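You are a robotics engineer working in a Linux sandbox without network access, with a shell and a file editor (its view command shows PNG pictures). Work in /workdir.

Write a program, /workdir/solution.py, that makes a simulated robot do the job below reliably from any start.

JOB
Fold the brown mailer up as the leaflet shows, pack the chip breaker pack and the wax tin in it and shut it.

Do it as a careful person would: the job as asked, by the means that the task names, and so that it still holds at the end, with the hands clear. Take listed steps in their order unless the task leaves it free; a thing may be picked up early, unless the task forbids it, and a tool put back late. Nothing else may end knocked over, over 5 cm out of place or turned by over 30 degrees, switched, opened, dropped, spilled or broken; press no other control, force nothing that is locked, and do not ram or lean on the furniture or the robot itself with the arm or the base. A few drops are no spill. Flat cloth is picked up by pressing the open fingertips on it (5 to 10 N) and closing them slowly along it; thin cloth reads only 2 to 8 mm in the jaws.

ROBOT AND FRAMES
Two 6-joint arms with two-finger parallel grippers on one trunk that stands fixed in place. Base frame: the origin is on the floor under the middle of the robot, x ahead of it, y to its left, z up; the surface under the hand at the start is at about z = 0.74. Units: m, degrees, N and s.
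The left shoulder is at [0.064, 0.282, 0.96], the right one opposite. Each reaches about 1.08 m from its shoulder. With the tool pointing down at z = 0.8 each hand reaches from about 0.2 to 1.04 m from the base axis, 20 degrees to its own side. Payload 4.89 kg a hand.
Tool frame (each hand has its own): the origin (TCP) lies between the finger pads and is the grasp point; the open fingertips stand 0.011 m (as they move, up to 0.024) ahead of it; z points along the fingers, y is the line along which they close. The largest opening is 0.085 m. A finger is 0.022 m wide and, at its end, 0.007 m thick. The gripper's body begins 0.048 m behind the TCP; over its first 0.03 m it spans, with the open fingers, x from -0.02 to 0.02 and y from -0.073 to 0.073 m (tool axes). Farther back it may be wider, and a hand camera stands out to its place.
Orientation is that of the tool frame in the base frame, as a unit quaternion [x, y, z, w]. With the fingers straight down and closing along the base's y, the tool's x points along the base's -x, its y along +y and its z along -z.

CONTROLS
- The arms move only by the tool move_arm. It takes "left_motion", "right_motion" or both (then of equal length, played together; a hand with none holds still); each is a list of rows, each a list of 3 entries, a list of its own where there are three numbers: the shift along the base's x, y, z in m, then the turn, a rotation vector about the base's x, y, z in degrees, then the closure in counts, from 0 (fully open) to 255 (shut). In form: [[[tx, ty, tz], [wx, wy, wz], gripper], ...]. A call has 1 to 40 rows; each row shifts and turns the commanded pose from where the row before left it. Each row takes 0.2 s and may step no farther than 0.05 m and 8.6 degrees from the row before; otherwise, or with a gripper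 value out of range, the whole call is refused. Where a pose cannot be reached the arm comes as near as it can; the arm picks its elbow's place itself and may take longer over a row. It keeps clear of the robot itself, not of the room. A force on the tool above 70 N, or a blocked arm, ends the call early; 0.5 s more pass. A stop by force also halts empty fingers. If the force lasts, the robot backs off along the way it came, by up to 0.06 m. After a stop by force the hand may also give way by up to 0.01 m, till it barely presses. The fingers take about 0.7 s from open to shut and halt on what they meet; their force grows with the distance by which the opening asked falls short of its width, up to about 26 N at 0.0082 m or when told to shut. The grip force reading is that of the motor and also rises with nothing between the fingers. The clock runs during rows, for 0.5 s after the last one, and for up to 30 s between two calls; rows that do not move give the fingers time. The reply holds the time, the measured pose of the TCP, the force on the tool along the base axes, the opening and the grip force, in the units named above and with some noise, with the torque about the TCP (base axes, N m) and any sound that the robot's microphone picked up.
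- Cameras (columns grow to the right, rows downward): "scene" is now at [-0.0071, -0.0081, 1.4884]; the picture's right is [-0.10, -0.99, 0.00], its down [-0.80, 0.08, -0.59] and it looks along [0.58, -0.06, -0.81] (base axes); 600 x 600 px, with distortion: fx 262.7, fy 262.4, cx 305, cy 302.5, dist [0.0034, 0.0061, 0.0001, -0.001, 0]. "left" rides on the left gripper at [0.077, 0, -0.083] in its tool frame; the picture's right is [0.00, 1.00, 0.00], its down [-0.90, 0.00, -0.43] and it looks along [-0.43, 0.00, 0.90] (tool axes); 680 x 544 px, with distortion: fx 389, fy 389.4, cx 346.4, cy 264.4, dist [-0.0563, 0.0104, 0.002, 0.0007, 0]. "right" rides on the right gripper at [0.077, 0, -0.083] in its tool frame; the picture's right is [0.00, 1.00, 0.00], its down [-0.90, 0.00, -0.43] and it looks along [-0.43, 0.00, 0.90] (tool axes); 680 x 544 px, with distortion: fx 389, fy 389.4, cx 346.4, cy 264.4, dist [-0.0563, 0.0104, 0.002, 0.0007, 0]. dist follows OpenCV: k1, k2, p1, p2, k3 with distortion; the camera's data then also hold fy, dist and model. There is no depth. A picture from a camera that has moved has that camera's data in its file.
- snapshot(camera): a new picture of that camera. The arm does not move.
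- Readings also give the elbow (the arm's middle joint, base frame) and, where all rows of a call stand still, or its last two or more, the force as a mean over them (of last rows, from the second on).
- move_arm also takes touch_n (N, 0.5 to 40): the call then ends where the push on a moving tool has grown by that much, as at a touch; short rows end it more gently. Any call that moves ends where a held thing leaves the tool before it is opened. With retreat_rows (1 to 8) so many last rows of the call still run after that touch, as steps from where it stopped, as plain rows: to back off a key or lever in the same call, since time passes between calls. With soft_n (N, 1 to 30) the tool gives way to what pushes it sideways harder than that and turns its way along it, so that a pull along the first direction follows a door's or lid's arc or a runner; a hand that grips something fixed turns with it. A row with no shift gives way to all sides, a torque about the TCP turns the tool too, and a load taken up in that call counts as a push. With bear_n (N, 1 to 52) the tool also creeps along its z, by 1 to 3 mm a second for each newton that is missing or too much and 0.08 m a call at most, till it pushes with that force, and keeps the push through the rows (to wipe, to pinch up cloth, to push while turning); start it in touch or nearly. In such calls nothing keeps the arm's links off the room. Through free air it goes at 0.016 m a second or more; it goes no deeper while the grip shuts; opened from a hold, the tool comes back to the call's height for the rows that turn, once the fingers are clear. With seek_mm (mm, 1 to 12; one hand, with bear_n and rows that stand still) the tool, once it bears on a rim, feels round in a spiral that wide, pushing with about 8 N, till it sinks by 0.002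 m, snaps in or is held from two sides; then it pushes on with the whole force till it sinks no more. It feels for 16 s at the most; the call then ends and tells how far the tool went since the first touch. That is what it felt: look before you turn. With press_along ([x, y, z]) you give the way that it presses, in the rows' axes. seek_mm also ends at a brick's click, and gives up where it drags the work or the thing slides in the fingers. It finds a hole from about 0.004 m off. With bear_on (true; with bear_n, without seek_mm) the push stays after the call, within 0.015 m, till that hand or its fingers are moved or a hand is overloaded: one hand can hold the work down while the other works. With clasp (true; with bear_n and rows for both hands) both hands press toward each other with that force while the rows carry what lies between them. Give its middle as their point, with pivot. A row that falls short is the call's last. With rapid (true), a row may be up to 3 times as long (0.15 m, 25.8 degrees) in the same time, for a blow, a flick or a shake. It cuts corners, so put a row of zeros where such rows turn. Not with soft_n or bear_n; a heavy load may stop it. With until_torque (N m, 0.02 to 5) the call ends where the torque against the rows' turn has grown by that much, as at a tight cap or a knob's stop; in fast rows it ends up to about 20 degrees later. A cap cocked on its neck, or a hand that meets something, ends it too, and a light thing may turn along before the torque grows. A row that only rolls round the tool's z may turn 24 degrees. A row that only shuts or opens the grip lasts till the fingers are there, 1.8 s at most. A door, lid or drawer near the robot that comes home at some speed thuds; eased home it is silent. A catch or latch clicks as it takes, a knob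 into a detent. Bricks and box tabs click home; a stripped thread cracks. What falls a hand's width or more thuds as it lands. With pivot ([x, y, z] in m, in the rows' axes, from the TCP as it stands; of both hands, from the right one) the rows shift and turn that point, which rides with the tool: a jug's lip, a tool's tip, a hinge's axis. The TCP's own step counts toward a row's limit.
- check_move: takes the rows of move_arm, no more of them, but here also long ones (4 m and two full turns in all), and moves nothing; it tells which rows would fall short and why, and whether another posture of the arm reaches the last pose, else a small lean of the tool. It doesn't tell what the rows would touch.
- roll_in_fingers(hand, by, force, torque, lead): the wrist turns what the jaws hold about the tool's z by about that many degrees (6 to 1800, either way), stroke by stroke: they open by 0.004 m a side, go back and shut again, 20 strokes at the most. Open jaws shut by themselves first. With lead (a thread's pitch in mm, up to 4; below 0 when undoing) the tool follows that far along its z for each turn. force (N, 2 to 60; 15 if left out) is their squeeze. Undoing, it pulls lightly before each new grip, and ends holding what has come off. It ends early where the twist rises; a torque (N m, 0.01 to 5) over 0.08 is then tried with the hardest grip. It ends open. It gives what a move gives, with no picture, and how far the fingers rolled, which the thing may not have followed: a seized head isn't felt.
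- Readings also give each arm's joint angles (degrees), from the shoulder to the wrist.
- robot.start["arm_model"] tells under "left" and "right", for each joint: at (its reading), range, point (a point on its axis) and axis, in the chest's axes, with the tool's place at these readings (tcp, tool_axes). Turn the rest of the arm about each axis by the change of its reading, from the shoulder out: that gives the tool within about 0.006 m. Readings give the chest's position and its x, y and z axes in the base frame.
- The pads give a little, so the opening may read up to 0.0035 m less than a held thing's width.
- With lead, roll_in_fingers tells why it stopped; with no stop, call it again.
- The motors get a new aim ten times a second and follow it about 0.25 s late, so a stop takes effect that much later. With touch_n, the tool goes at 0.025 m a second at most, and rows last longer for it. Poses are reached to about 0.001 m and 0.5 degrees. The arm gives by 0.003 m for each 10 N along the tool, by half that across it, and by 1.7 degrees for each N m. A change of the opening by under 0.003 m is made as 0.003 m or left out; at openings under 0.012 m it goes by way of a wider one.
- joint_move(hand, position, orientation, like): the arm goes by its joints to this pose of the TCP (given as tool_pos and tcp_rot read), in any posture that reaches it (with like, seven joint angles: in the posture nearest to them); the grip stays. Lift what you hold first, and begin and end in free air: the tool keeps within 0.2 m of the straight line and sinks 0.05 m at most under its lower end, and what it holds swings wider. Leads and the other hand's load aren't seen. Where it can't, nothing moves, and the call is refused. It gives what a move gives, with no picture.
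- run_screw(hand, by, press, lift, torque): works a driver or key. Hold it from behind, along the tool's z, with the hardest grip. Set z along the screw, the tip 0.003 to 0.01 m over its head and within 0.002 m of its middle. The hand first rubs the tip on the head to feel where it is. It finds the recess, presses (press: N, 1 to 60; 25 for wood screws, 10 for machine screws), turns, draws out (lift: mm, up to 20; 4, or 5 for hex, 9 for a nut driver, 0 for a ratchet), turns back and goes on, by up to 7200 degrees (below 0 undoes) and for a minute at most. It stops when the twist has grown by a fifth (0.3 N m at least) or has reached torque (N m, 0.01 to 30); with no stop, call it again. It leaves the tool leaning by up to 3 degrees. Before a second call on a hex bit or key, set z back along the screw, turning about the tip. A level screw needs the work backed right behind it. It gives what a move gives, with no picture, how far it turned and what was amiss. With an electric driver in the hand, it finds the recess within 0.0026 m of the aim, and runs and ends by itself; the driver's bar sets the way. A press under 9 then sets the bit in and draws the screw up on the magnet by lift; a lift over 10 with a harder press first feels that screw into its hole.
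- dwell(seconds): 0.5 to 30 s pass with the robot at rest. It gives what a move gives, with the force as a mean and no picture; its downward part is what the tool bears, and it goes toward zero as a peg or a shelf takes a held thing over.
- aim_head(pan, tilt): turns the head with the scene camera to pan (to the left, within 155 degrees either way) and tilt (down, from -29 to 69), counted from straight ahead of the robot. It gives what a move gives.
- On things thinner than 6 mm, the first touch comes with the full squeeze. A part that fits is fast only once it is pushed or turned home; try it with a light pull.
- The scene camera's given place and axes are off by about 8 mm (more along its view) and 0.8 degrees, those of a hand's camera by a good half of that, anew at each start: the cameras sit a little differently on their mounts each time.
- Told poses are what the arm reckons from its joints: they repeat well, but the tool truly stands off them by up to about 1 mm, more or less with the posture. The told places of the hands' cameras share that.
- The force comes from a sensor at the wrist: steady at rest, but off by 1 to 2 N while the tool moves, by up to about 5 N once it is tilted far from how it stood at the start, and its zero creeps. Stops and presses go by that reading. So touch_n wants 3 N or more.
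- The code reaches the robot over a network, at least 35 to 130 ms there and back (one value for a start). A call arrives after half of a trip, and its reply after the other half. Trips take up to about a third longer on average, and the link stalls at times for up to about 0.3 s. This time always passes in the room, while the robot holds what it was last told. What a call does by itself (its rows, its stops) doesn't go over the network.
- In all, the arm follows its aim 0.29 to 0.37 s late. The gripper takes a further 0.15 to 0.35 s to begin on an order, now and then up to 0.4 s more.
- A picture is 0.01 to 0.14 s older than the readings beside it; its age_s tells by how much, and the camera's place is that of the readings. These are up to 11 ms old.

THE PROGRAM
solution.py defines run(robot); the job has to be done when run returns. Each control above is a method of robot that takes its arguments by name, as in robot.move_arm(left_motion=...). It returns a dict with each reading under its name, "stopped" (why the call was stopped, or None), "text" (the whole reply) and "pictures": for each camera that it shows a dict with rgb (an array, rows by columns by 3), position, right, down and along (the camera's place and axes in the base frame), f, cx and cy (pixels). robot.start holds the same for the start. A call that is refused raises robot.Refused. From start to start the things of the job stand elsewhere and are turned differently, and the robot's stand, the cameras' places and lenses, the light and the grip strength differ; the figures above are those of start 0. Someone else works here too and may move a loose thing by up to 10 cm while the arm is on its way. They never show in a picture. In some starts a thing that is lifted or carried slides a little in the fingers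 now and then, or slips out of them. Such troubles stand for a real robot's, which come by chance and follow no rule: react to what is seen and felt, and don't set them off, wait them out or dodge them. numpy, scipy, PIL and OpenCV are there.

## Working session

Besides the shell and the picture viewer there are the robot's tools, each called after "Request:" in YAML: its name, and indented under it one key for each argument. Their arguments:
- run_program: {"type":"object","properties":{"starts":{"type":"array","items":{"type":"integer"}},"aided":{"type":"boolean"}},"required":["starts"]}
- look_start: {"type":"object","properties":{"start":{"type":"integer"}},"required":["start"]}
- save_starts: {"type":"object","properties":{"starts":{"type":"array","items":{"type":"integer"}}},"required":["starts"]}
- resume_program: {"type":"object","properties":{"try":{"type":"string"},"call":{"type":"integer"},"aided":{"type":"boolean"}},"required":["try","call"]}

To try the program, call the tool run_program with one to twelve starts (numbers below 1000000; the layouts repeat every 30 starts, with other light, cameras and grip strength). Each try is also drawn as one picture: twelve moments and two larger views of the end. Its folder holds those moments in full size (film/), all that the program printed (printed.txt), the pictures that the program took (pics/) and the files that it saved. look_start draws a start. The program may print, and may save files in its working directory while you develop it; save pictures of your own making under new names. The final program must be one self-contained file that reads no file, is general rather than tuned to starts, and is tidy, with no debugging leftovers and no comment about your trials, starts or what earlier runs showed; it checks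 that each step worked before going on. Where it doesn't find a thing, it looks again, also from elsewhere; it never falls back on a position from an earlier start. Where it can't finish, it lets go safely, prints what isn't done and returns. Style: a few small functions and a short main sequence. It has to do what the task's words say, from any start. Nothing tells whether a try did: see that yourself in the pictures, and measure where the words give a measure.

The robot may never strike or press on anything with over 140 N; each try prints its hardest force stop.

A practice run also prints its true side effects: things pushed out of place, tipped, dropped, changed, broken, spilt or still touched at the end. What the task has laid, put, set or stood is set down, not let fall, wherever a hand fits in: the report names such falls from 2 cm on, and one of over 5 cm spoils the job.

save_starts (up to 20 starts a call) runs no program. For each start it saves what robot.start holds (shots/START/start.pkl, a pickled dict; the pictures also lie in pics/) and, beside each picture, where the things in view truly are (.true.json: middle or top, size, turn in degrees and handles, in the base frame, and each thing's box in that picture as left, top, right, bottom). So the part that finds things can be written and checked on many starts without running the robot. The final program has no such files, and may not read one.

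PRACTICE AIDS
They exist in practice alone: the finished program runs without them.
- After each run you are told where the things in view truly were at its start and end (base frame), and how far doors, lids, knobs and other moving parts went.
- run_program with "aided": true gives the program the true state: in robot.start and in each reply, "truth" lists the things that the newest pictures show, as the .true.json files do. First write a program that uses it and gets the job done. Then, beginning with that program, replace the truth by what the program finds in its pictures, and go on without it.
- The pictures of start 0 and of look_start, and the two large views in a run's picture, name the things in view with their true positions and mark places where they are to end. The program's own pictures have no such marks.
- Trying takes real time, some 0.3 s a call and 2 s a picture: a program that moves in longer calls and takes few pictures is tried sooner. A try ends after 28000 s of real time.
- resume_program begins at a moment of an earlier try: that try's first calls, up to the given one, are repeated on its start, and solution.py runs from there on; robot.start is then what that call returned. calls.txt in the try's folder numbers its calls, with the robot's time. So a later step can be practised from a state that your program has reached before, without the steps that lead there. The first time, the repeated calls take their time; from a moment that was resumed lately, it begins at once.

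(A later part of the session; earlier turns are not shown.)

```bash
cd /workdir; cat src/c_mot.py src/d_bench.py
```

```text
# ---------------------------------------------------------------- moving the hands

class Hands:
    """Drives both hands along poses given in the frame of `box`, and keeps their readings."""

    def __init__(self, robot, box):
        self.robot, self.box, self.reply = robot, box, robot.start
        self.aim = {side: self.read(side) for side in NAME}
        self.tare = {side: np.zeros(3) for side in NAME}

    def read(self, side):
        """The measured pose in the base frame."""
        name = NAME[side]
        return Pose(1000 * vec(*self.reply[name + "_tool_pos"]), Rotation.from_quat(self.reply[name + "_tcp_rot"]),
                    1000 * self.reply[name + "_opening"])

    def to_base(self, pose):
        origin, rot = self.box.frame()
        return Pose(origin + rot.apply(pose.point), rot * pose.rot, pose.width)

    def to_box(self, pose):
        origin, rot = self.box.frame()
        return Pose(rot.inv().apply(pose.point - origin), rot.inv() * pose.rot, pose.width)

    def aimed(self, side):
        return self.to_box(self.aim[side])

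    def measured(self, side):
        return self.to_box(self.read(side))

    def force(self, side):
        return self.box.frame()[1].inv().apply(self.reply[NAME[side] + "_wrist_force"] - self.tare[side])

    def settle(self, side):
        """Take the present pose as the commanded one."""
        self.aim[side] = self.read(side).opened(self.aim[side].width)

    def zero(self, side):
        """In free air: take the present force reading as no force."""
        self.tare[side] = vec(*self.reply[NAME[side] + "_wrist_force"])
        self.settle(side)

    def wait(self, seconds):
        self.reply = self.robot.dwell(seconds=seconds)

    def move(self, side, *poses, step=45, touch=None):
        return self.move_both({side: poses}, step, touch)

    def move_both(self, paths, step=45, touch=None):
        """Follow the paths in rows of at most `step`; True if a touch of `touch` newtons ended them."""
        rows = split(self.aim, {side: [self.to_base(pose) for pose in path] for side, path in paths.items()}, step)
        for _ in range(len(rows) // 40 + 8):
            bearing = {side: [self.aim[side]] for side in NAME if side not in paths and self.force(side)[2] > 3}
            done, stop = self.send(rows[:40], touch)
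            if stop and bearing:  # A stop also slackens the hand that holds the work down.
                self.send(split(self.aim, bearing, 4)[:40])
            if stop and "held thing" not in stop:
                if touch and "as was asked" in stop:
                    return True
                raise Trouble(stop)
            rows = rows[done:] or (rows[-1:] if stop else [])
            if not rows:
                return False
            rows = split(self.aim, {side: [row[side] for row in rows] for side in paths}, 45.1)
        raise Trouble("the arm does not get there")

    def send(self, rows, touch=None):
        """Gives how many of the rows were played, and why the call was stopped, if it was."""
        order = {"touch_n": touch} if touch else {}
        for side in rows[0]:
            poses = [self.aim[side]] + [row[side] for row in rows]
            order[NAME[side] + "_motion"] = [
                [((b.point - a.point) / 1000).tolist(), (b.rot * a.rot.inv()).as_rotvec(degrees=True).tolist(),
                 int(round(np.clip(255 - 3 * b.width, 0, 255)))] for a, b in zip(poses, poses[1:])]
        self.reply = self.robot.move_arm(**order)
        stop, text = self.reply["stopped"], self.reply["text"]
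        last = re.search(r"row (\d+)", stop or " ".join(re.findall(r"out of reach.*", text)))
        done = int(last.group(1)) if last else len(rows)
        self.aim.update(rows[done - 1])
        for side, name in NAME.items():
            if stop or f"{name} hand out of reach" in text:
                self.settle(side)
        return done, stop

    def push(self, side, normal, force, first, stiffness=3.0, slack=1.0, most=20):
        """Go against `normal`, by `first` and then by feel, till the tool bears with `force`; True if it does."""
        axis = self.aimed(side).rot.apply(UP)
        way = -(normal + axis * (axis @ normal))
        way /= -way @ normal
        by = gone = first
        while gone <= most:
            self.move(side, self.aimed(side).shift(way * by), step=4)
            missing = force - self.force(side) @ normal
            if missing < slack:
                return True
            by = np.clip(missing / stiffness, 0.5, max(2.5, force / 6))
            gone += by
        return False


def split(aim, paths, step):
    """Rows of poses from `aim` through the paths, each within the limits of one row."""
    rows, last = [], {side: aim[side] for side in paths}
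    for k in range(max(map(len, paths.values()))):
        goal = {side: path[min(k, len(path) - 1)] for side, path in paths.items()}
        shifts = {side: goal[side].point - last[side].point for side in paths}
        turns = {side: (goal[side].rot * last[side].rot.inv()).as_rotvec(degrees=True) for side in paths}
        count = int(max(max(np.linalg.norm(shifts[side]) / step, np.linalg.norm(turns[side]) / 8.4)
                        for side in paths) - 1e-6) + 1
        rows += [{side: Pose(last[side].point + part * shifts[side], turn(turns[side], part) * last[side].rot,
                             goal[side].width) for side in paths} for part in np.arange(1, count + 1) / count]
        last = goal
    return rows


# ---------------------------------------------------------------- hands and cameras together

class Bench(Hands):
    """The hands, the cameras, and what these have shown of the three things."""

    def __init__(self, robot):
        self.mailer = Thing("mailer", mailer_panels(), 3, brown)
        self.breakers = Item("chip breaker pack", oblong(67.5, 27.5), 16, navy, 8, oblong(62.5, 22.5), 1)
        self.tin = Item("wax tin", circle(26.4), 17, green_rimmed, 5, circle(22.5), -1)
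        super().__init__(robot, self.mailer)
        self.mounts = {camera: np.zeros(6) for camera in ("scene", "left", "right")}
        self.shoulders = {side: 1000 * (vec(*robot.start["chest position"]) + robot.start["arm_model"][name]["point"][0])
                          for side, name in NAME.items()}
        self.room = None
        self.exits = {side: [] for side in NAME}

    def angle(self, panel):
        return self.mailer.state[panel]

    def view(self, camera):
        arms = [hull for side, name in NAME.items() for hull in
                arm_hulls(self.read(side), 1000 * vec(*self.reply[name + "_elbow"]), self.shoulders[side])]
        picture = self.robot.snapshot(camera=camera)["pictures"][camera]
        return View(picture, self.mounts[camera], arms).balance(self.mailer.point(0, 110, 0))

    def view_from(self, side, pose):
        self.move(side, pose, pose)
        return self.view(NAME[side])

    def outlooks(self):
        """Views of the table: by the head with the hands out of its way, then by the hands."""
        down = Rotation.from_quat([0, 1, 0, 0])
        self.move_both({side: [self.aimed(side).shift(0, 0, max(0, TABLE + 320 - self.aim[side].point[2])),
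                               self.to_box(Pose(vec(500, -400 * side, TABLE + 340), down, 0))] for side in NAME})
        yield self.view("scene")
        self.reply = self.robot.aim_head(pan=0, tilt=55)
        yield self.view("scene")
        for side, x in itertools.product(NAME, (420, 640)):
            yield self.view_from(side, self.to_box(Pose(vec(x, -220 * side, TABLE + 350), down, 0)))
            if x > 500:
                self.move(side, self.to_box(Pose(vec(500, -400 * side, TABLE + 340), down, 0)))

    def find(self, thing):
        """Search the table for the thing; gives the view that shows it."""
        for view in self.outlooks():
            if search(thing, view, thing.point(0, 0, 0), 550, range(-180, 180, 6)):
                fit(thing, [view.balance(self.mailer.point(0, 110, 0))], PLACE, reaches=(6, 4, 3))
                return view
        raise Trouble(f"the {thing.name} is not to be seen")

    def look(self, side, unsure=()):
        """Bring the mailer's model up to date with this hand's camera; the `unsure` panels may be at any angle."""
        mailer, view = self.mailer, self.view_from(side, lookout(side))
        for panel in unsure:
            scan(mailer, [view], {panel: range(0, 121, 8)})
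        before = dict(mailer.state)
        play = {"x": 6, "y": 6, "yaw": 2, **{panel: 4 for panel in mailer.state if panel in mailer.panels}}
        if fit(mailer, [view], play) > 0.55:
            return view
        mailer.state.update(before)
        if search(mailer, view, mailer.point(0, 0, 0), 140, before["yaw"] + np.arange(-45, 46, 3)):
            if fit(mailer, [view], play) > 0.5:
                return view
        mailer.state.update(before)
        raise Lost("the mailer does not look as it should")

    def withdraw(self, side):
        """Leave the work by the way noted in `exits`, and go to the lookout."""
        here = self.measured(side).opened(self.aim[side].width)
        way = [here.shift(offset) for offset in self.exits[side]] or [here]
        self.exits[side] = []
        way.append(way[-1].shift(0, 0, max(0, 150 - way[-1].point[2])))
        if way[-1].point[1] > 170:
            way.append(beside(side, way[-1], max(220, way[-1].point[2])))
        self.move(side, *way, lookout(side))
```

```bash
cd /workdir; sed -n 1,330p src/e_steps.py
```

```text
# ---------------------------------------------------------------- getting ready

def slide(bench, needs, effort):
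    """Slide the mailer, with a hand on each side of it, to where it is best worked on; False if it lies well."""
    mailer, (u, v, lean) = bench.mailer, needs.handle
    x, y, spin = best_move(mailer, bench.room, bench.shoulders, needs, effort)
    if not (x or y or spin):
        return False
    presses = {side: tip((u * side, v, 3), tool(-90, lean, 0, side)) for side in NAME}
    bench.move_both({side: [pose.shift(50 * side, 0, 280), pose.shift(0, 0, 40)] for side, pose in presses.items()})
    for side, pose in presses.items():
        press(bench, side, pose, 10)
    shift = mailer.frame()[1].inv().apply([x, y, 0])
    parts = np.linspace(0, 1, int(max(np.linalg.norm(shift) / 8, abs(spin) / 2)) + 2)
    bench.move_both({side: [bench.aimed(side).turned(UP, spin * part).shift(shift * part) for part in parts]
                     for side in NAME})
    for key, by in zip(PLACE, (x, y, spin)):
        mailer.state[key] += by
    bench.move_both({side: [bench.aimed(side).shift(0, 0, 14), bench.aimed(side).shift(35 * side, 0, 150)]
                     for side in NAME})
    return True


def make_room(bench):
    for effort in (1.5, 3, 6):
        bench.room = survey(bench.mailer, bench.find(bench.mailer))
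        if not slide(bench, FOR_END_WALLS, effort):
            return
    bench.find(bench.mailer)


def make_room_at_sides(bench):
    """With the lid up, the mailer can go farther back, where the arms can work on its sides."""
    for effort in (1, 4):
        bench.look(RIGHT)
        if not slide(bench, FOR_SIDE_WALLS, effort):
            return
    bench.look(RIGHT)


def calibrate(bench):
    """Find how each hand's camera sits on its mount, from three views of the flat blank."""
    mailer, views = bench.mailer, {side: [] for side in NAME}
    for place in (lambda side: tip((190 * side, 20, 226), tool(0, 20, 0, side)),
                  lambda side: tip((170 * side, 60, 160), tool(-140, 10, 10, side)), lookout):
        bench.move_both({side: [place(side)] * 2 for side in NAME})
        for side, name in NAME.items():
            views[side].append(bench.view(name))
    for side, name in NAME.items():
        bench.mounts[name][:] = 0
        fit(mailer, views[side], PLACE, reaches=(40, 30, 20))
        mount = (bench.mounts[name], vec(4, 4, 5, 0.4, 0.4, 0.4))
        if fit(mailer, views[side], PLACE, [mount], (30, 24, 20, 16, 12, 12, 8, 8, 6, 4, 3, 3)) < 0.6:
            raise Lost("the views of the blank do not agree")


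# ---------------------------------------------------------------- holding and prying

def press(bench, side, pose, force):
    """Come down gently on what should lie at `pose`, and bear on it."""
    if bench.move(side, pose.shift(0, 0, 7), touch=10):
        raise Trouble("something is in the way of the fingers")
    bench.zero(side)
    if not bench.push(side, UP, force, 7 + force / 4, slack=force / 7, most=16 + force / 3):
        raise Trouble("there is nothing under the fingers")


def hold(bench, side, pose, *way):
    """Hold the mailer down, coming by way of these offsets, and let the other hand see how it lies."""
    bench.move(side, *(pose.shift(offset) for offset in way))
    bench.exits[side] = [(0, 0, 10), *reversed(way)]
    press(bench, side, pose, 28)
    bench.look(-side)
    if np.linalg.norm(bench.measured(side).point - pose.point) > 15:
        raise Trouble("the mailer is not where it was")


def hold_floor(bench, side):
    hold(bench, side, against((14 * side, -8, 3), UP, tool(0, 22, 0, side)), (40 * side, 0, 120), (5 * side, 0, 60))


def verify(bench, side, least, expected):
    """Take the hand away, and see that panels stand at their `least` angle; `expected` is where they should rest."""
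    bench.withdraw(side)
    bench.mailer.state.update(expected)
    bench.look(side, least)
    for panel, angle in least.items():
        if bench.angle(panel) < angle:
            raise Trouble(f"the {panel} stands at only {bench.angle(panel):.0f} degrees")


def pry(bench, side, edge, outward, rot, radius, force, angle):
    """Push against an edge of the flat blank and lift it by friction, about the crease `radius` away."""
    outward = vec(*outward, 0)
    above = tip(vec(*edge, 7) - 6 * outward, rot)
    bench.move(side, above.shift(0, 0, 70), above.shift(0, 0, 20), above)
    bench.zero(side)
    if not bench.push(side, UP, 4, 5.5, most=10):
        raise Trouble("the fingers did not feel the blank")
    level = bench.aimed(side).shift(0, 0, bench.force(side)[2] / 2.7)
    bench.move(side, level.shift(0, 0, 4), level.shift(25 * outward + 4 * UP), level.shift(25 * outward - 2.5 * UP), step=12)
    if not bench.push(side, outward, force, 8 + force / 4, stiffness=2.5, slack=0.7):
        raise Trouble("the fingers found no edge")
    seated, radius = bench.aimed(side), radius - force / 4

    def arc(a):
        return seated.shift((radius - min(a / 48, 0.5)) * (outward * cos(a) + UP * sin(a)) - radius * outward)

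    bench.move(side, *map(arc, np.linspace(0, angle, 16)[1:]))
    held = bench.force(side) @ (outward * cos(angle) + UP * sin(angle)) > 1.5
    bench.wait(3)
    clear = seated.shift(12 * outward)
    bench.move(side, arc(0.8 * angle).shift(3 * outward), arc(0.55 * angle).shift(12 * outward),
               clear.shift(0, 0, angle * radius / 240), clear.shift(0, 0, 3), step=8)
    if not held:
        raise Trouble("the edge slipped off the fingers")


# ---------------------------------------------------------------- front wall, back wall and ears

def break_back_crease(bench):
    """Bend the blank once along the back wall's crease, so that the lid stands off the table."""
    hold(bench, LEFT, against((25, 88, 3), UP, tool(-90, -30, 10)), (0, 0, 60))
    pry(bench, RIGHT, (32, -112.5), (0, -1), tool(), 166.5, 9, 40)
    bench.mailer.state["back wall"] = 20


def raise_front_wall(bench):
    def edge(a):
        return tip((32, -63 - 58.5 * cos(a) - 1.5 * sin(a), max(2, 58.5 * sin(a) - 10)), tool())

    def face(a):
        normal = vec(0, -sin(a), -cos(a))
        point = vec(32, -53.5 - 48 * cos(a), 1.5 + 48 * sin(a)) + 1.5 * normal
        return against(point, normal, tool(-90, np.interp(a, (90, 137), (0, 15))))

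    hold(bench, LEFT, against((15, 25, 3), UP, tool(-90, -30, 15)), (0, 0, 60))
    if bench.angle("front wall") < 15:
        pry(bench, RIGHT, (32, -112.5), (0, -1), tool(), 58.5, 13, 42)
    else:
        bench.move(RIGHT, edge(0).shift(0, -12, 80), edge(0).shift(0, -12, 2))
    bench.move(RIGHT, *map(edge, range(10, 91, 4)), *map(face, range(97, 139, 4)))
    bench.wait(8)
    bench.move(RIGHT, face(120), face(100), tip((32, -95, 50), tool()), tip((60, -95, 110), tool()), step=10)
    verify(bench, RIGHT, {"front wall": 65}, {"front wall": 80})


def raise_back_wall(bench):
    """Hook the fingers under the raised corner of the right wing and lift."""
    def hook(a):
        rot = (turn((0, 1, 0), np.interp(a, (25, 60), (0, 30)))
               * turn((-0.94, 0.34, 0), np.interp(a, (30, 70), (12, 0))) * tool(-110))
        return tip(vec(102, 54 + 152 * cos(a), 1 + 152 * sin(a)) + rot.apply([-11, 0, min(20, 152 * sin(a) - 4)]), rot)

    hold(bench, LEFT, against((35, 0, 3), UP, tool(-90, -35, -10)), (0, 0, 110))
    bench.move(RIGHT, hook(6).shift(15, 8, 95), hook(6).shift(4, 12, 60), hook(6).shift(4, 12, 0))
    bench.move(RIGHT, *map(hook, range(6, 94, 3)))
    bench.wait(3)
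    bench.move(RIGHT, hook(93).shift(5, 50, -10), hook(93).shift(20, 90, -5), hook(93).shift(50, 110, 60), step=10)
    verify(bench, RIGHT, {"back wall": 35}, {"back wall": 50})


def set_back_wall(bench):
    """Bend the back wall far over, by the lid, so that it stays up."""
    def behind(a):
        lid, reach = a + np.interp(a, (47, 90), (0, 11)), np.interp(a, (70, 100), (157, 142))
        point = vec(20, 54 + 59 * cos(a) + reach * cos(lid),
                    1.5 + 59 * sin(a) + reach * sin(lid) - np.interp(a, (70, 100), (14, 0)))
        normal = vec(0, sin(max(90, a + 14)), -cos(max(90, a + 14)))
        return against(point + 1.5 * normal, normal, tool(-90, 10))

    hold(bench, LEFT, against((-150, -15, 3), UP, tool(-90, -42)), (0, 0, 130), (0, 0, 30))
    bench.move(RIGHT, behind(36).shift(140, -20, 120), behind(36).shift(60, 0, 60), behind(36).shift(0, 5, 40))
    bench.move(RIGHT, *map(behind, range(36, 138, 3)))
    bench.wait(8)
    bench.move(RIGHT, *map(behind, range(130, 65, -10)), behind(70).shift(0, 0, 50))
    verify(bench, RIGHT, {"back wall": 68}, {"back wall": 80})


def fold_ears(bench, side):
    """Fold the back ear, then the front ear of this side far in; they spring back to upright."""
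    def ear(end, a):
        up, inward = vec(0, end * cos(75), sin(75)), vec(0, -end * sin(75), cos(75))
        along, normal = vec(side * cos(a), 0, 0) + inward * sin(a), vec(side * sin(a), 0, 0) - inward * cos(a)
        reach, rot = 38, tool(-90, 15, -5, side)
        if end > 0:
            reach = np.interp(a, (0, 40, 80), (43, 45, 38))
            rot = tool(np.interp(a, (20, 100), (-15, -90)), np.interp(a, (35, 110), (36, 15)),
                       np.interp(a, (0, 60), (0, -12)), side)
        return against(vec(95 * side, 54 * end, 1.5) + 26 * up + reach * along + 1.5 * normal, normal, rot)

    back, front = NAME[side] + " back ear", NAME[side] + " front ear"
    hold_floor(bench, -side)
    for end, panel, way_in, way_out in ((1, back, [(30, 0, 60), (25, 0, 0)], [(15, -10, 0), (15, -30, 55)]),
                                        (-1, front, [(0, -18, 55), (0, -12, 0)], [(15, 0, 0), (15, 0, 70)])):
        if bench.angle(panel) < 70:
            bench.move(side, *(ear(end, -15).shift(u * side, v, z) for u, v, z in way_in), ear(end, -15))
            bench.move(side, *(ear(end, a) for a in range(-8, 161, 8)))
            bench.wait(8)
            bench.move(side, *(ear(end, a) for a in range(150, 70, -15)),
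                       *(ear(end, 75).shift(u * side, v, z) for u, v, z in way_out))
    verify(bench, side, {back: 70, front: 70}, {back: 92, front: 92})


# ---------------------------------------------------------------- side walls

def on_flap(side, outer, top, inner, reach):
    """The point on the outside of the inner wall, `reach` from its crease, for these three crease angles."""
    def along(a):
        return vec(side * cos(a), 0, sin(a))

    end = outer + top + inner
    return (vec(98.3 * side, 0, 1.5) + 59.1 * along(outer) + 6.7 * along(outer + top)
            + reach * along(end) + 1.5 * along(end - 90))


def raise_side(bench, side):
    """Lift the side flap, so that it stays half up."""
    def under(outer, top, inner):
        lean = np.interp(outer, (40, 90), (28, 15))
        rot = tool(0, lean, 0, side)
        if outer + top + inner > 90 - lean:
            return corner(on_flap(side, outer, top, inner, 41), rot)
        pose = corner(on_flap(side, outer, top, inner, 56.4) + rot.apply([0, 0, 15.4]), rot)
        return pose.shift(0, 0, max(0, 1 + 11 * sin(lean) + 24 * cos(lean) - pose.point[2]))

    outer, top, inner = (f"{NAME[side]} {part}" for part in ("outer wall", "wall top", "inner wall"))
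    hold_floor(bench, -side)
    if bench.angle(outer) + bench.angle(top) + bench.angle(inner) < 15:
        pry(bench, side, (220.5 * side, 0), (side, 0), tool(0, 0, 0, side), 62, 9, 56)
    else:
        bench.move(side, under(0, 0, 10).shift(10 * side, 0, 100))
    angles = [(0, 0, 18), (0, 0, 24), (1, 2, 28), (3, 4, 31), (6, 6, 34), (10, 7, 36)]
    angles += [(a, 8 + a / 30, 35 + a / 7) for a in range(14, 80, 4)]
    bench.move(side, under(0, 0, 10).shift(10 * side, 0, 4), under(0, 0, 10).shift(3 * side, 0, 0),
               *(under(*three) for three in angles))
    bench.wait(3)
    bench.move(side, *(under(a, 4, 30) for a in (75, 60, 45)), under(30, 4, 30).shift(30 * side, 0, 20), step=12)
    verify(bench, side, {outer: 25}, {outer: 42, top: 2, inner: 26})


def hold_ears(bench, side):
    """Bear on the tips of both ears of this side, which pulls the front and back walls upright."""
    def spread(wall):
        v, z = 54 + 48.8 * cos(wall) - 36 * sin(wall), 1.5 + 48.8 * sin(wall) + 36 * cos(wall)
        return tip((95 * side, 0, z), tool(0, 4, 0, side), 2 * v - 13)

    bench.look(side)
    bench.move(side, spread(70).shift(0, 0, 60), *[spread(70).shift(0, 0, 12)] * 3)
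    bench.exits[side] = [(0, 0, 70)]
    bench.zero(side)
    bench.move(side, spread(70).shift(0, 0, -2), *(spread(a).shift(0, 0, -4) for a in (*range(72, 91, 2), 90)), step=4)
    bench.push(side, UP, 13, 1, slack=1.5, most=5)
    if bench.force(side)[2] < 6:
        raise Trouble("the ears give way")
    bench.mailer.state.update({"front wall": 89, "back wall": 89})
    bench.look(-side)


def crown(bench, side):
    """Stand the outer wall up, and flatten the narrow strip that is to be the wall's top."""
    def behind(outer, top):
        lean = np.interp(outer + top, (40, 90, 140), (28, 15, 0))
        return corner(on_flap(side, outer, top, 28, 9), tool(0, lean, 0, side))

    bench.move(side, *(behind(32, 0).shift(u * side, 0, z) for u, z in ((70, 90), (50, 10), (12, 0))))
    bench.move(side, *(behind(a, a / 20) for a in range(34, 91, 4)))
    bench.move(side, *(behind(90, a) for a in (12, 20, 30, 40, 50, 62, 72)), behind(90, 72).shift(0, 0, -14), step=2)
    bench.wait(6)
    bench.move(side, *(behind(90, 72).shift(u * side, 0, z) for u, z in ((0, 0), (10, 12), (50, 40), (120, 55))), step=15)


def lock_side(bench, side):
    """Scoop the flap up, roll the inner wall over the ears, and pinch it till its tabs click into the floor."""
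    def scoop(u, z, width, lean):
        middle = vec(u * side, 0, z) - width / 2 * vec(side * cos(lean), 0, -sin(lean))
        return tip(middle, tool(-90, lean, 0, side), width)

    def rolled(a):
        top = np.interp(a, (60, 145, 180), (34, 98, 80))
        u, _, z = on_flap(side, 90, top, a - top, 45)
        low = min(z, np.interp(a, (60, 112), (50, 42)))
        return scoop(100.3, low, np.hypot(100.3 - u * side, z - low), np.degrees(np.arctan2(z - low, 100.3 - u * side)))

    def pinch(u, z, lean=0, width=0):
        return tip((u * side, 0, z), tool(-90, lean, 0, side), width)

    outer, top, inner = (f"{NAME[side]} {part}" for part in ("outer wall", "wall top", "inner wall"))
    if bench.angle(NAME[-side] + " outer wall") < 80:
        hold_ears(bench, -side)
    else:
        hold_floor(bench, -side)
    crown(bench, side)
    bench.move(side, scoop(215, 130, 85, 40), scoop(200, 70, 85, 48), scoop(195, 36, 85, 50))
    bench.move(side, scoop(150, 35, 85, 55), *(scoop(100.3 + 48 * cos(a), 1.5 + 48 * sin(a), 85, 55) for a in range(45, 91, 9)),
               *(scoop(100.3, 50, width, 55) for width in (76, 68, 60, 60)), step=10)
    bench.move(side, *map(rolled, range(60, 151, 10)), pinch(91, 22, -10, 33), pinch(92, 22, -10, 28), step=4)
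    bench.move(side, *[pinch(93, 22.5, -10)] * 4, *(pinch(95 + lean / 5, 22.5, lean) for lean in (-8, -7, -5, -4, -2, 0)))
    bench.push(side, UP, 52, 14, slack=4, most=24)
    slid = bench.measured(side)
    thickness = slid.width
    bench.move(side, slid.opened(0))
    bench.move(side, slid.opened(36 if thickness < 12 else 70))
    bench.move(side, pinch(95, 77).opened(bench.aim[side].width))
    if 6 < thickness < 12:
        bench.move(side, pinch(95, 75), pinch(95, 75))
        bench.move(side, pinch(95, 64), pinch(95, 51), step=4)
        bench.move(side, pinch(95, 75))
    verify(bench, side, {outer: 82}, {outer: 90, top: 92, inner: 87})
    if not 6 < thickness < 12:
        raise Trouble(f"the {NAME[side]} wall is {thickness:.0f} mm thick")
    bench.mailer.state.update({"front wall": 90, "back wall": 90, NAME[side] + " front ear": 90, NAME[side] + " back ear": 90})


# ---------------------------------------------------------------- packing

def place_of(bench, thing):
    """Where the thing's underside is in the mailer's frame, and how it is turned there."""
    return bench.to_box(Pose(*thing.frame(), 0)).point, thing.state["yaw"] - bench.mailer.state["yaw"]


def in_box(point):
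    return abs(point[0]) < 90 and abs(point[1]) < 60


def side_of(bench, thing):
    thing.state["z"] = TABLE
    bench.find(thing)
    return RIGHT if place_of(bench, thing)[0][0] > 0 else LEFT
```

```bash
cd /workdir; sed -n 330,600p src/e_steps.py; cat dev/spy.py dev/v7.py dev/lv.py
```

```text
    return RIGHT if place_of(bench, thing)[0][0] > 0 else LEFT


def spot(bench, side, thing, pose, centre, reach):
    """Look from `pose` for the thing, within `reach` of `centre`, which also tells its height; gives its place."""
    view, centre = bench.view_from(side, pose), bench.mailer.point(*centre)
    thing.state["z"] = centre[2]
    found = search(thing, view, centre, reach, range(0, 180, 5))
    if not found or fit(thing, [view], PLACE, reaches=(20, 12, 8, 5, 4)) < 0.3:
        raise Trouble(f"the {thing.name} is not where it should be")
    return place_of(bench, thing)[0]


def grip_on(bench, side, thing):
    """The pose with open fingers round the thing; a round one is taken with the camera towards the robot."""
    point, yaw = place_of(bench, thing)
    rot = tool(-90 if thing is bench.tin else (side * yaw + 120) % 180 - 120, side=side)
    return tip(point + thing.grip_height * UP, rot, thing.width).opened(thing.width + (12 if point[2] else 24))


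def pick(bench, side, thing):
    """Home in on the thing with the hand's camera, and shut the fingers on it."""
    bench.move(side, beside(side, grip_on(bench, side, thing), 220))
    for above in (150, 90):
        pose = grip_on(bench, side, thing).shift(0, -above / 4, above)
        spot(bench, side, thing, pose, place_of(bench, thing)[0], 130)
    grip = grip_on(bench, side, thing)
    bench.move(side, grip.shift(0, 0, 40))
    if bench.move(side, grip, touch=12):
        raise Trouble(f"the fingers came down on the {thing.name}")
    bench.move(side, grip.opened(0))
    return grip.opened(0)


def carry(bench, side, thing, *poses, step=30, touch=None):
    bench.move(side, *poses, step=step, touch=touch)
    if abs(bench.measured(side).width - thing.width) > 5:
        raise Trouble(f"the {thing.name} is not well held")


def let_go(bench, side, thing, play):
    here = bench.aimed(side).opened(thing.width + play)
    bench.move(side, here)
    bench.move(side, here.shift(0, 0, 60), here.shift(0, -30, 85), step=20)


def put_down(bench, side, thing, grip):
    """Set the held thing down, with the hand at `grip`; the way leads high over the walls."""
    here = bench.measured(side).opened(0)
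    high = here.shift(0, -30, max(60, 160 - here.point[2]))
    way = [beside(side, pose, 160) for pose in (high, grip) if not in_box(grip.point)]
    bench.move(side, here.shift(0, 0, 50), high, *way, grip.shift(0, 0, 130), grip.shift(0, 0, 60))
    bench.move(side, grip, touch=8)
    let_go(bench, side, thing, 24)


def clear_away(bench):
    """Set the tin and the pack farther off if they lie close behind a side flap."""
    def merit(place):
        there = bench.mailer.point(*place)[:2]
        reach = np.linalg.norm(there - bench.shoulders[side][:2])
        return min(bench.room(there[None, None]).item(), 90) * (320 < reach < 850) - np.linalg.norm(place - point) / 10

    for thing in (bench.tin, bench.breakers):
        side = side_of(bench, thing)
        point, _ = place_of(bench, thing)
        if abs(point[0]) < 240 and point[1] < 120:
            place = max((vec(u * side, v, 0) for u in range(300, 381, 20) for v in range(-60, 241, 20)), key=merit)
            if merit(place) > 40:
                put_down(bench, side, thing, pick(bench, side, thing).shift(place - point))
                bench.room = survey(bench.mailer, bench.find(bench.mailer))


def lay_in(bench, side, thing, rot, level):
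    """Bring the held thing over the box, see how it sits in the fingers, and lower it to `level`."""
    def over(v, z):
        return tip((0, v, z + thing.grip_height), rot, thing.width).opened(0)

    grip, hover = bench.aimed(side), over(-30, 80)
    carry(bench, side, thing, grip.shift(0, 0, 15), grip.shift(0, 0, 50), grip.shift(0, -10, 80))
    if not in_box(grip.point):
        carry(bench, side, thing, *(beside(side, pose, hover.point[2]) for pose in (grip, hover)))
    carry(bench, side, thing, hover)
    along = rot.apply([1, 0, 0])
    slipped = along * (along @ (spot(bench, side, thing, hover, (0, -30, 80), 50) - (0, -30, 80)))
    carry(bench, side, thing, *(over(v, z).shift(-slipped) for v, z in ((-20, 72), (-2, 67), (-2, level + 18))), step=10)
    carry(bench, side, thing, over(-2, level).shift(-slipped), touch=12)
    if bench.measured(side).point[2] > over(-2, level + 8).point[2]:
        raise Trouble(f"the {thing.name} does not go down into the box")


def centre(bench, side, thing, level, leeway):
    """See that the thing lies in the middle of the box, clear of the wings' way, or push it there."""
    outlook = bench.aimed(side).opened(80)
    for _ in range(3):
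        point = spot(bench, side, thing, outlook, (0, 0, level), 45)
        if (np.abs(point[:2]) < leeway).all():
            return
        top = tip(point + thing.height * UP, tool(side=side))
        bench.move(side, top.shift(0, -20, 90), top.shift(0, 0, 50))
        press(bench, side, top, 5)
        middle = bench.aimed(side).shift(-point[0], -point[1], 0)
        bench.move(side, middle, middle.shift(0, 0, 10), step=4)
        bench.move(side, middle.shift(0, 0, 50), middle.shift(0, -20, 90))
    raise Trouble(f"the {thing.name} does not stay in the middle of the box")


def pack(bench, thing, level, camera, release, leeway):
    """Lay the thing in the box at height `level`, with the camera at this bearing.

    `release` is how far over that level the fingers open, and by how much, for the walls leave them little room.
    """
    side = side_of(bench, thing)
    if in_box(place_of(bench, thing)[0]):
        thing.state["z"] = TABLE + level
    bench.look(-side)
    hold(bench, -side, tip((-95 * side, -5, 62), tool(-90, 30, 0, -side)), (-20 * side, 0, 100), (0, 0, 20))
    grip = pick(bench, side, thing)
    try:
        lay_in(bench, side, thing, tool(camera, side=side), level + release[0])
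    except Trouble:
        if bench.measured(side).width > 5:
            put_down(bench, side, thing, grip)
        raise
    let_go(bench, side, thing, release[1])
    centre(bench, side, thing, level, leeway)


def pack_breakers(bench):
    pack(bench, bench.breakers, 3, 0, (3, 7), (5, 10))


def pack_tin(bench):
    pack(bench, bench.tin, 19, -90, (-2, 16), (20, 12))


# ---------------------------------------------------------------- the lid

def fold_wing(bench, side):
    def wing(a):
        along, normal = vec(side * cos(a), -sin(a), 0), vec(side * sin(a), cos(a), 0)
        rot = tool(-90, np.interp(a, (0, 90, 160), (30, 22, 10)), np.interp(a, (0, 90, 160), (12, -12, -25)), side)
        crease = vec(87 * side, 54 - np.interp(a, (0, 20, 150), (0, 7, -7)), 105)
        return against(crease + 40 * along + 1.5 * normal, normal, rot)

    panel = NAME[side] + " wing"
    hold(bench, -side, tip((0, -5, 36), tool(0, 25, -16, -side)), (-20 * side, -50, 130), (0, -8, 50))
    bench.move(side, wing(-20).shift(70 * side, -40, 80), wing(-20).shift(60 * side, 10, 10), wing(0).shift(10 * side, 22, 0))
    bench.move(side, *map(wing, (*range(0, 100, 9), *range(106, 163, 7))))
    bench.wait(8)
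    bench.move(side, *map(wing, range(150, 80, -15)), wing(85).shift(20 * side, 0, 0), wing(85).shift(60 * side, -20, 60))
    verify(bench, side, {panel: 86}, {panel: 96})


def hold_wall(bench):
    """Bear on the outer edge of the left wall with both fingers, clear of the lid's way."""
    bench.look(LEFT)
    hold(bench, LEFT, tip((-103, -8, 60.5), tool(0, 30, 0, LEFT), 60), (-40, 0, 70), (0, 0, 20))


def on_tuck(lid, tuck, reach):
    """The point on the outside of the tuck, `reach` from its crease, with the lid `lid` above shut."""
    def along(a):
        return vec(0, -cos(a), sin(a))

    return vec(0, 54, 60.5) + 104.6 * along(lid) + reach * along(lid - tuck) + 1.5 * along(lid - tuck + 90)


def bend_tuck(bench):
    """Press the tuck over by its top edge; it is to stay springy, as that keeps the lid shut."""
    def edge(a):
        point = on_tuck(np.interp(a, (0, 30), (93, 89)), a, 52.4)
        return tip(point + (0, 3, -np.interp(a, (40, 85), (3, 1))), tool())

    def face(lid, a):
        return corner(on_tuck(lid, a, 38), tool())

    hold_wall(bench)
    bench.move(RIGHT, edge(0).shift(120, -40, 50), edge(0).shift(0, 0, 15), edge(0).shift(0, 0, 6))
    bench.move(RIGHT, edge(0), step=3)
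    bench.move(RIGHT, *map(edge, (*range(5, 60, 5), *range(60, 85, 6))))
    bench.move(RIGHT, face(88, 90), face(82, 92), face(78, 95), step=5)
    bench.wait(3)
    bench.move(RIGHT, face(88, 70), face(88, 40), tip((0, 20, 240), tool()), step=20)
    verify(bench, RIGHT, {"tuck": 35}, {"tuck": 52})


def shut_lid(bench):
    """Straddle the lid and the tuck, pinch the tuck in past the front wall, and push the lid home."""
    def lid_point(lid, back):
        return vec(0, 54, 60.5) + (104.6 - back) * vec(0, -cos(lid), sin(lid)) + 1.5 * vec(0, sin(lid), cos(lid))

    def on_lid(lid, back, lean, width):
        return tip(lid_point(lid, back) - width / 2 * vec(0, cos(lean), sin(lean)), tool(0, 0, -lean), width)

    def wedge(lid, tuck):
        back = np.interp(tuck, (35, 113), (15, 42))
        _, v, z = lid_point(lid, back) - on_tuck(lid, tuck, 36)
        return on_lid(lid, back, np.degrees(np.arctan2(z, v)), np.hypot(v, z))

    def home(lid):
        back, lean = np.interp(lid, (0, 24), (36, 42)), np.interp(lid, (0, 24), (-4, 26))
        return on_lid(lid, back, lean, wedge(24, 117).width)

    hold_wall(bench)
    astride = on_lid(90, 15, 0, 85).shift(0, 12, 0)
    bench.move(RIGHT, astride.shift(0, 0, 95), astride)
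    bench.move(RIGHT, *(on_lid(lid, 15, np.interp(lid, (40, 60), (-13, 0)), 85) for lid in range(88, 39, -4)))
    bench.move(RIGHT, *(wedge(40, tuck) for tuck in (35, 35, 45, 55, 65, 75, 85, 95, 103, 110, 117)), step=3)
    bench.move(RIGHT, *(wedge(lid, 117) for lid in (36, 32, 28, 24)), *map(home, (*range(22, -1, -2), -3)), step=3)
    bench.wait(8)
    gap = bench.measured(RIGHT).point[2] - home(0).point[2]
    bench.move(RIGHT, bench.aimed(RIGHT).shift(0, 0, 25), step=5)
    verify(bench, RIGHT, {"lid": 84, "left wing": 60, "right wing": 60}, {"lid": 90, "tuck": 90})
    if gap > 5:
        raise Trouble("the lid does not go all the way down")


# ---------------------------------------------------------------- the job

STEPS = [(make_room,), (calibrate,), (clear_away,), (break_back_crease,), (raise_front_wall,), (raise_back_wall,), (set_back_wall,),
         (make_room_at_sides,), (fold_ears, RIGHT), (fold_ears, LEFT), (raise_side, LEFT), (lock_side, LEFT), (raise_side, RIGHT),
         (lock_side, RIGHT), (pack_breakers,), (pack_tin,), (fold_wing, LEFT), (fold_wing, RIGHT), (bend_tuck,),
         (shut_lid,)]


def attempt(bench, step, *arguments):
    """Do a step; after trouble take the hands away, and try again."""
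    for _ in range(4):
        try:
            return step(bench, *arguments)
        except Trouble as trouble:
            print(f"{step.__name__}: {trouble}")
            lost = isinstance(trouble, Lost)
        finally:
            for side in sorted(NAME, key=lambda side: bool(bench.exits[side])):
                bench.withdraw(side)
        if lost:
            bench.find(bench.mailer)
    raise GiveUp(f"{step.__name__} keeps failing")


def run(robot):
    bench = Bench(robot)
    for number, step in enumerate(STEPS):
        try:
            attempt(bench, *step)
        except (GiveUp, Trouble, robot.Refused) as reason:
            print(f"Stopped: {reason}. Not done:", ", ".join(step.__name__ for step, *_ in STEPS[number:]))
            return
    print("The mailer is folded, packed and shut.")


# ================= development wrapper
import pickle, sys, traceback, time as _time
RESUME = None
FIRST, LAST = 0, 99
np.set_printoptions(precision=1, suppress=True, linewidth=250)
_log, _vlog = open('log.txt', 'w'), open('vlog.txt', 'w')
def L(*a):
    print(*a, file=_log, flush=True); print(*a, file=_vlog, flush=True)
def V(*a): print(*a, file=_vlog, flush=True)
def short(n): return ''.join(w[0].upper() if w in ('left', 'right') else w[:3] for w in n.split())
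def where():
    f = sys._getframe(); out = []
    while f:
        n = f.f_code.co_name
        if n in ('attempt', 'run', 'spy_attempt'): break
        if n not in ('where', 'g', 'send', 'move', 'move_both', 'spy_send', 'spy_look', 'spy_fit', 'note'): out.append(f'{n}:{f.f_lineno}')
        f = f.f_back
    return '>'.join(reversed(out))
_T0 = _time.time()
class Watchdog(Exception): pass
class Spy:
    def __init__(s, robot):
        s.r = robot; s.calls = RESUME['calls'] if RESUME else 0; s.start = dict(robot.start); s.Refused = robot.Refused
        s.off = {}; s.T = {}; s.now = {}; s.shown = {}; s.t = 0; s.pics = 0
        if RESUME: s.start.update(RESUME['start'])
        s.note(robot.start)
    def note(s, r):
        s.t = r.get('time', s.t); T = r.get('truth') or []
        s.now = {t['name']: t for t in T}
        for n, t in s.now.items():
            if 'now' not in t and 'inside' not in n and n in s.T and 'brace' not in n and 'strip' not in n:
                d = 1000 * (vec(*t['centre']) - s.T[n]['centre'])
                held = [h for h in ('left', 'right') if 'carry' in where() and abs(r.get(h + '_opening', 0) - 0.054) < 0.004 and n in ('wax tin', 'chip breaker pack') and np.linalg.norm(vec(*t['centre']) - r[h + '_tool_pos']) < 0.08]
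                if held:
                    R = Rotation.from_quat(r[held[0] + '_tcp_rot']); o = R.inv().apply(vec(*t['centre']) - r[held[0] + '_tool_pos']) * 1000
                    if np.linalg.norm(o - s.off.get(n, 99)) > 2.5 or t.get('tilt'): L(f'   inhand #{s.calls} {n}', o, 'tilt', t.get('tilt'))
                    s.off[n] = o
                elif np.linalg.norm(d) > 12 and not (n == 'brown mailer' and abs(d[2]) > 10): L(f'   MOVED #{s.calls} {n} by', d, 'yaw', t['yaw'] - s.T[n]['yaw'], 'tilt', t.get('tilt'), where())
        s.T.update(s.now)
    def __getattr__(s, name):
        f = getattr(s.r, name)
        def g(**k):
            if s.calls > 900 or _time.time() - _T0 > 4200: L('WATCHDOG', where()); raise Watchdog()
            r = f(**k); s.calls += 1; s.note(r); s.last = r
            if name == 'snapshot': s.pic = r['pictures'][k['camera']]
            return r
        return g
    def angles(s):
        return {n[13:].replace('lid wing', 'wing').replace('tuck flap', 'tuck'): t['now'] for n, t in s.T.items() if 'now' in t and n.startswith('brown')}
    def pose(s):
        T = s.now
        if 'brown mailer' not in T: return None
        m = T['brown mailer']; loc = {'front wall': (0, -54), 'back wall': (0, 54), 'left outer wall': (-98.3, 0), 'right outer wall': (98.3, 0)}
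        P = [((0, 0), m['centre'][:2])] + [(v, T['brown mailer ' + k]['pivot'][:2]) for k, v in loc.items() if 'brown mailer ' + k in T]
        a = np.array([p[0] for p in P]) / 1000; c = np.array([p[1] for p in P]); a0 = a - a.mean(0); c0 = c - c.mean(0); y0 = np.radians(m['yaw']); w = 0.01
        yaw = np.degrees(np.arctan2((a0[:, 0] * c0[:, 1] - a0[:, 1] * c0[:, 0]).sum() + w * np.sin(y0), (a0 * c0).sum() + w * np.cos(y0)))
        return vec(*(c.mean(0) - turn(UP, yaw).apply([*a.mean(0), 0])[:2]) * 1000, yaw)
    def changed(s):
        a = s.angles(); out = ' '.join(f'{short(k)}={v:.0f}' for k, v in sorted(a.items()) if abs(v - s.shown.get(k, 0)) > 1.5)
        s.shown.update({k: v for k, v in a.items() if abs(v - s.shown.get(k, 0)) > 1.5}); return out
_send, _look, _fit, _attempt, _run, _View = Hands.send, Bench.look, fit, attempt, run, View.__init__
def extra(b): return [l[:400] for l in b.reply['text'].split('\n') if not re.match(r'[\w ,]+: [-\[\d]|heard|\w+ joints allow', l) and 'joints allow' not in l]
def spy_send(b, rows, touch=None):
    done, stop = _send(b, rows, touch); s = b.robot; txt = ''
    for side in NAME:
        f = b.force(side)
        if side in rows[0] or np.linalg.norm(f) > 6:
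            m = b.measured(side); e = m.point - b.aimed(side).point
            txt += f' {NAME[side][0]} {(m.point + m.rot.apply([0, 0, finger_length(min(m.width, 85))]))} F{f} w{m.width:.1f}'
            er = np.degrees((m.rot * b.aimed(side).rot.inv()).magnitude())
            if not stop and (np.linalg.norm(e) > 4.5 or er > 3) and np.linalg.norm(f) < 6 and side in rows[0]: L(f'   SHORT #{s.calls} {NAME[side]}', e, f'{er:.0f}deg', where())
    heard = re.findall(r"heard:.*", b.reply['text'])
    V(f'#{s.calls} {where()}', re.sub(r'\s+', ' ', txt), s.changed(), *heard)
    if stop: (V if touch and 'held' not in stop else L)(f'   STOP #{s.calls} {stop[:150]}', where())
    elif extra(b): L('   TEXT', extra(b), where())
    if heard: L(f'   #{s.calls}', *heard, where())
    return done, stop
def spy_view(v, picture, mount, arms):
    _View(v, picture, mount, arms); v.src = dict(picture={k: x for k, x in picture.items() if k != 'rgb'}, arms=arms, call=SPY.calls); v.img = picture['rgb']
_agree = []
def spy_fit(thing, views, play, mounts=(), reaches=None, **k):
    before = dict(thing.state); a = _fit(thing, views, play, mounts, **({'reaches': reaches} if reaches else {}), **k); _agree.append(round(float(a), 2))
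    name = {'mailer': 'brown mailer'}.get(thing.name, thing.name); t = SPY.T.get(name); st = thing.state
    if t and thing.name != 'mailer':
        L(f'   fit {thing.name} #{SPY.calls} err', vec(st['x'], st['y']) - 1000 * vec(*t['centre'][:2]), f"{(st['yaw'] - t['yaw'] + 90) % 180 - 90:.0f} z {1000 * t['centre'][2] - 740:.0f} agree {a:.2f}", where()[-22:])
    elif thing.name != 'mailer': L(f'   fit {thing.name} #{SPY.calls} agree {a:.2f}')
    elif mounts or 'lid' not in play:
        p = SPY.pose(); L(f'   fit #{SPY.calls} at', vec(st['x'], st['y'], st['yaw']), 'err', None if p is None else vec(st['x'], st['y'], st['yaw']) - p, f'agree {a:.2f}', *[m for m, _ in mounts])
    return a
def spy_look(b, side, expected=(), **k):
    before = dict(b.mailer.state); del _agree[:]
    try: return _look(b, side, expected, **k)
    finally:
        st = b.mailer.state; p = SPY.pose(); a = SPY.angles(); e = None
        if p is not None: e = vec(st['x'], st['y'], st['yaw']) - p; e[:2] = turn(UP, -p[2]).apply([*e[:2], 0])[:2]
        L(f'   look {NAME[side][0]} #{SPY.calls} err', e, _agree, ' '.join(f"{short(k)}={st[k]:.0f}({a.get(k, np.nan):.0f})" for k in b.mailer.panels if k in st and (k in (expected or {}) or abs(st[k] - a.get(k, st[k])) > 7)))
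        pickle.dump(dict(side=side, before=before, after=dict(st), expected=expected, true=p, angles=a, where=where()), open(f'look_{SPY.calls:03d}.pkl', 'wb'))
_view = Bench.view
def spy_bview(b, camera):
    v = _view(b, camera); cv2.imwrite(f'view_{SPY.calls:03d}.png', np.uint8(v.img)[..., ::-1])
    pickle.dump(dict(v.src, camera=camera, mount=b.mounts[camera].copy(), mailer=dict(b.mailer.state), pack=dict(b.breakers.state), tin=dict(b.tin.state), T=SPY.T, shoulders=b.shoulders), open(f'view_{SPY.calls:03d}.pkl', 'wb'))
    return v
def spy_attempt(b, step, *args):
    n = STEPS.index((step, *args))
    if RESUME and n < RESUME['step'] or n < FIRST or n > LAST: return
    if RESUME and n == RESUME['step']:
        for k in ('mailer', 'pack', 'tin'): getattr(b, k.replace('pack', 'breakers')).state.update(RESUME[k])
        for k, m in RESUME['mounts'].items(): b.mounts[k][:] = m
        for side in NAME: b.aim[side] = b.aim[side].opened(RESUME['widths'][side])
    fl = lambda d: {k: float(v) for k, v in d.items()}
    open(f'state_{n:02d}.txt', 'w').write(repr(dict(step=n, calls=SPY.calls, time=SPY.t, mailer=fl(b.mailer.state), pack=fl(b.breakers.state), tin=fl(b.tin.state), mounts={k: m.tolist() for k, m in b.mounts.items()},
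        widths={side: float(b.aim[side].width) for side in NAME}, start={'arm_model': {k: {'point': [list(map(float, SPY.start['arm_model'][k]['point'][0]))]} for k in NAME.values()}})))
    L(f'== {n} {step.__name__} {args} #{SPY.calls} t={SPY.t:.0f}')
    _attempt(b, step, *args)
def print(*a, **k):
    import builtins
    builtins.print(*a, **k)
    if 'file' not in k: L('!!', *a)
def run(robot):
    global SPY
    SPY = Spy(robot)
    try: _run(SPY)
    except Exception: L(traceback.format_exc())
    L(f'END #{SPY.calls} t={SPY.t:.0f}', ' '.join(f'{short(k)}={v:.0f}' for k, v in sorted(SPY.angles().items())))
Hands.send, Bench.look, fit, attempt, View.__init__, Bench.view = spy_send, spy_look, spy_fit, spy_attempt, spy_view, spy_bview
# label matching on all saved hand views
exec(open('/workdir/dev/lv.py').read())
import os, collections
res=collections.defaultdict(list); rng=np.random.default_rng(0)
for d in sorted(sum([glob.glob(f'/workdir/runs/{a}*') for a in sys.argv[1:]],[])):
    L=open(d+'/log.txt').read(); calls=re.findall(r'(?:fit|label) (chip breaker pack|wax tin) #(\d+)',L)
    if d.endswith('047_start5'): calls+=[('chip breaker pack','311'),('chip breaker pack','326')]
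    if d.endswith('048_start4'): calls+=[('chip breaker pack',c) for c in (293,322,351,380)]
    for n,c in sorted(set(calls)):
        c=int(c)
        if not os.path.exists(f'{d}/view_{c:03d}.pkl'): continue
        m=pickle.load(open(f'{d}/view_{c:03d}.pkl','rb'))
        if m['camera']=='scene': continue
        p=dict(m['picture'],rgb=cv2.imread(f'{d}/view_{c:03d}.png')[...,::-1])
        M,P,C=new_things(); M.state.update(m['mailer']); v=View(p,m['mount'].copy(),m['arms']).balance(M.point(0,110,0))
        T=P if 'pack' in n else C; t=m['T'][n]; tr=1000*vec(*t['centre']); z=round(tr[2]-T.height/2)
        T.state.update(x=tr[0]+rng.uniform(-20,20),y=tr[1]+rng.uniform(-20,20),z=z,yaw=t['yaw']+rng.uniform(-1.5,1.5)); s=match_label(T,v,40)
        e=np.linalg.norm(vec(T.state['x'],T.state['y'])-tr[:2])
        T.state.update(x=tr[0],y=tr[1],yaw=t['yaw']); o=T.point(0,T.width/2+45,0) if T is C else T.point(0,0,0); T.state.update(x=o[0],y=o[1],yaw=t['yaw']+(0 if T is C else 25)); f=match_label(T,v,30)
        kind=n[-4:]+(' hand' if z>800 else ' far' if v.place[2]-z>330 else ' box' if z>742 else ' table'); res[kind].append((s,e,f,f'{d[-9:]}:{c}'))
for k,r in sorted(res.items()):
    r.sort(); print(k,len(r),'score min/med %.2f %.2f'%(r[0][0],r[len(r)//2][0]),r[0][3],'err med %.1f'%np.median([x[1] for x in r]),'worst',[(round(x[1],1),round(x[0],2),x[3]) for x in sorted(r,key=lambda x:-x[1])[:2]],'false max %.2f'%max(x[2] for x in r))
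# helpers to load views saved by the dev wrapper
import sys,time,pickle,glob; sys.path[:0]=['/workdir/dev']
for f in ('a_geo','b_vis'): exec(open(f'/workdir/src/{f}.py').read())
np.set_printoptions(precision=1,suppress=True,linewidth=200)
def new_things():
    return (Thing("mailer",mailer_panels(),3,brown),Item("pack",oblong(67.5,27.5),16,navy,8,oblong(62.5,22.5),1),Item("tin",circle(26.4),17,green_rimmed,5,circle(22.5),-1))
def rundir(r): return sorted(glob.glob(f'/workdir/runs/{r}*'),key=len)[0]
def load(run,call):
    d=rundir(run); m=pickle.load(open(f'{d}/view_{call:03d}.pkl','rb')); p=dict(m['picture'],rgb=cv2.imread(f'{d}/view_{call:03d}.png')[...,::-1])
    M,P,C=new_things(); M.state.update(m['mailer']); P.state.update(m['pack']); C.state.update(m['tin'])
    return View(p,m['mount'].copy(),m['arms']).balance(M.point(0,110,0)),M,P,C,m
def draw(thing,view,sc=1,im=None):
    if im is None:
        im=np.uint8(np.clip(view.rgb*110,0,255)); im[view.open==0,2]=120; im=cv2.resize(im,None,fx=sc,fy=sc,interpolation=cv2.INTER_CUBIC)
    px=view.project(thing.corners()); w,n=outline_points(thing,view,px)
    if len(w):
        e=edge_offsets(thing,view,w@px,n,3)
        for p,x in zip(w@px,e): cv2.circle(im,tuple(np.int32((p+.5)*sc)),1,(0,255,0) if abs(x)<1 else (255,255,0) if abs(x)<2 else (255,0,0),-1)
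    return im
def save(*ims,cols=3,name='/workdir/v/a.png'):
    h=max(i.shape[0] for i in ims); w=max(i.shape[1] for i in ims); ims=[cv2.copyMakeBorder(i,0,h-i.shape[0],0,w-i.shape[1],0) for i in ims]; cols=min(cols,len(ims))
    while len(ims)%cols: ims.append(ims[0]*0)
    cv2.imwrite(name,np.vstack([np.hstack(ims[k:k+cols]) for k in range(0,len(ims),cols)])[...,::-1])
```

```bash
cd /workdir; sed -i "s/for c in (293,322,351,380)/for c in ('293','322','351','380')/" dev/v7.py; time python3 dev/v7.py 045 046 047 048; nproc
```

```text
 tin box 12 score min/med 0.56 0.69 8_start28:334 err med 0.8 worst [(np.float64(1.8), 0.7, '8_start24:329'), (np.float64(1.5), 0.59, '8_start27:332')] false max 0.20
 tin far 4 score min/med 0.43 0.48 47_start4:336 err med 0.9 worst [(np.float64(1.3), 0.43, '46_start1:308'), (np.float64(1.2), 0.43, '47_start4:336')] false max 0.16
 tin hand 8 score min/med 0.80 0.85 8_start14:333 err med 1.2 worst [(np.float64(2.0), 0.85, '8_start24:323'), (np.float64(1.6), 0.82, '8_start11:435')] false max 0.23
 tin table 28 score min/med 0.56 0.75 8_start28:317 err med 0.6 worst [(np.float64(2.7), 0.7, '8_start24:313'), (np.float64(2.5), 0.56, '8_start28:317')] false max 0.17
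pack box 9 score min/med 0.56 0.71 8_start27:301 err med 1.0 worst [(np.float64(2.4), 0.72, '8_start17:298'), (np.float64(2.0), 0.71, '8_start28:302')] false max 0.08
pack far 4 score min/med 0.55 0.60 47_start4:306 err med 2.0 worst [(np.float64(2.4), 0.6, '46_start9:279'), (np.float64(2.2), 0.6, '46_start1:278')] false max 0.06
pack hand 14 score min/med 0.37 0.61 8_start11:367 err med 1.6 worst [(np.float64(2.7), 0.58, '48_start4:380'), (np.float64(2.0), 0.66, '8_start28:296')] false max 0.11
pack table 38 score min/med 0.52 0.66 48_start4:285 err med 1.0 worst [(np.float64(2.0), 0.58, '8_start11:359'), (np.float64(2.0), 0.66, '8_start11:386')] false max 0.08
2
real	0m13.235s
user	0m10.390s
sys	0m0.913s
```

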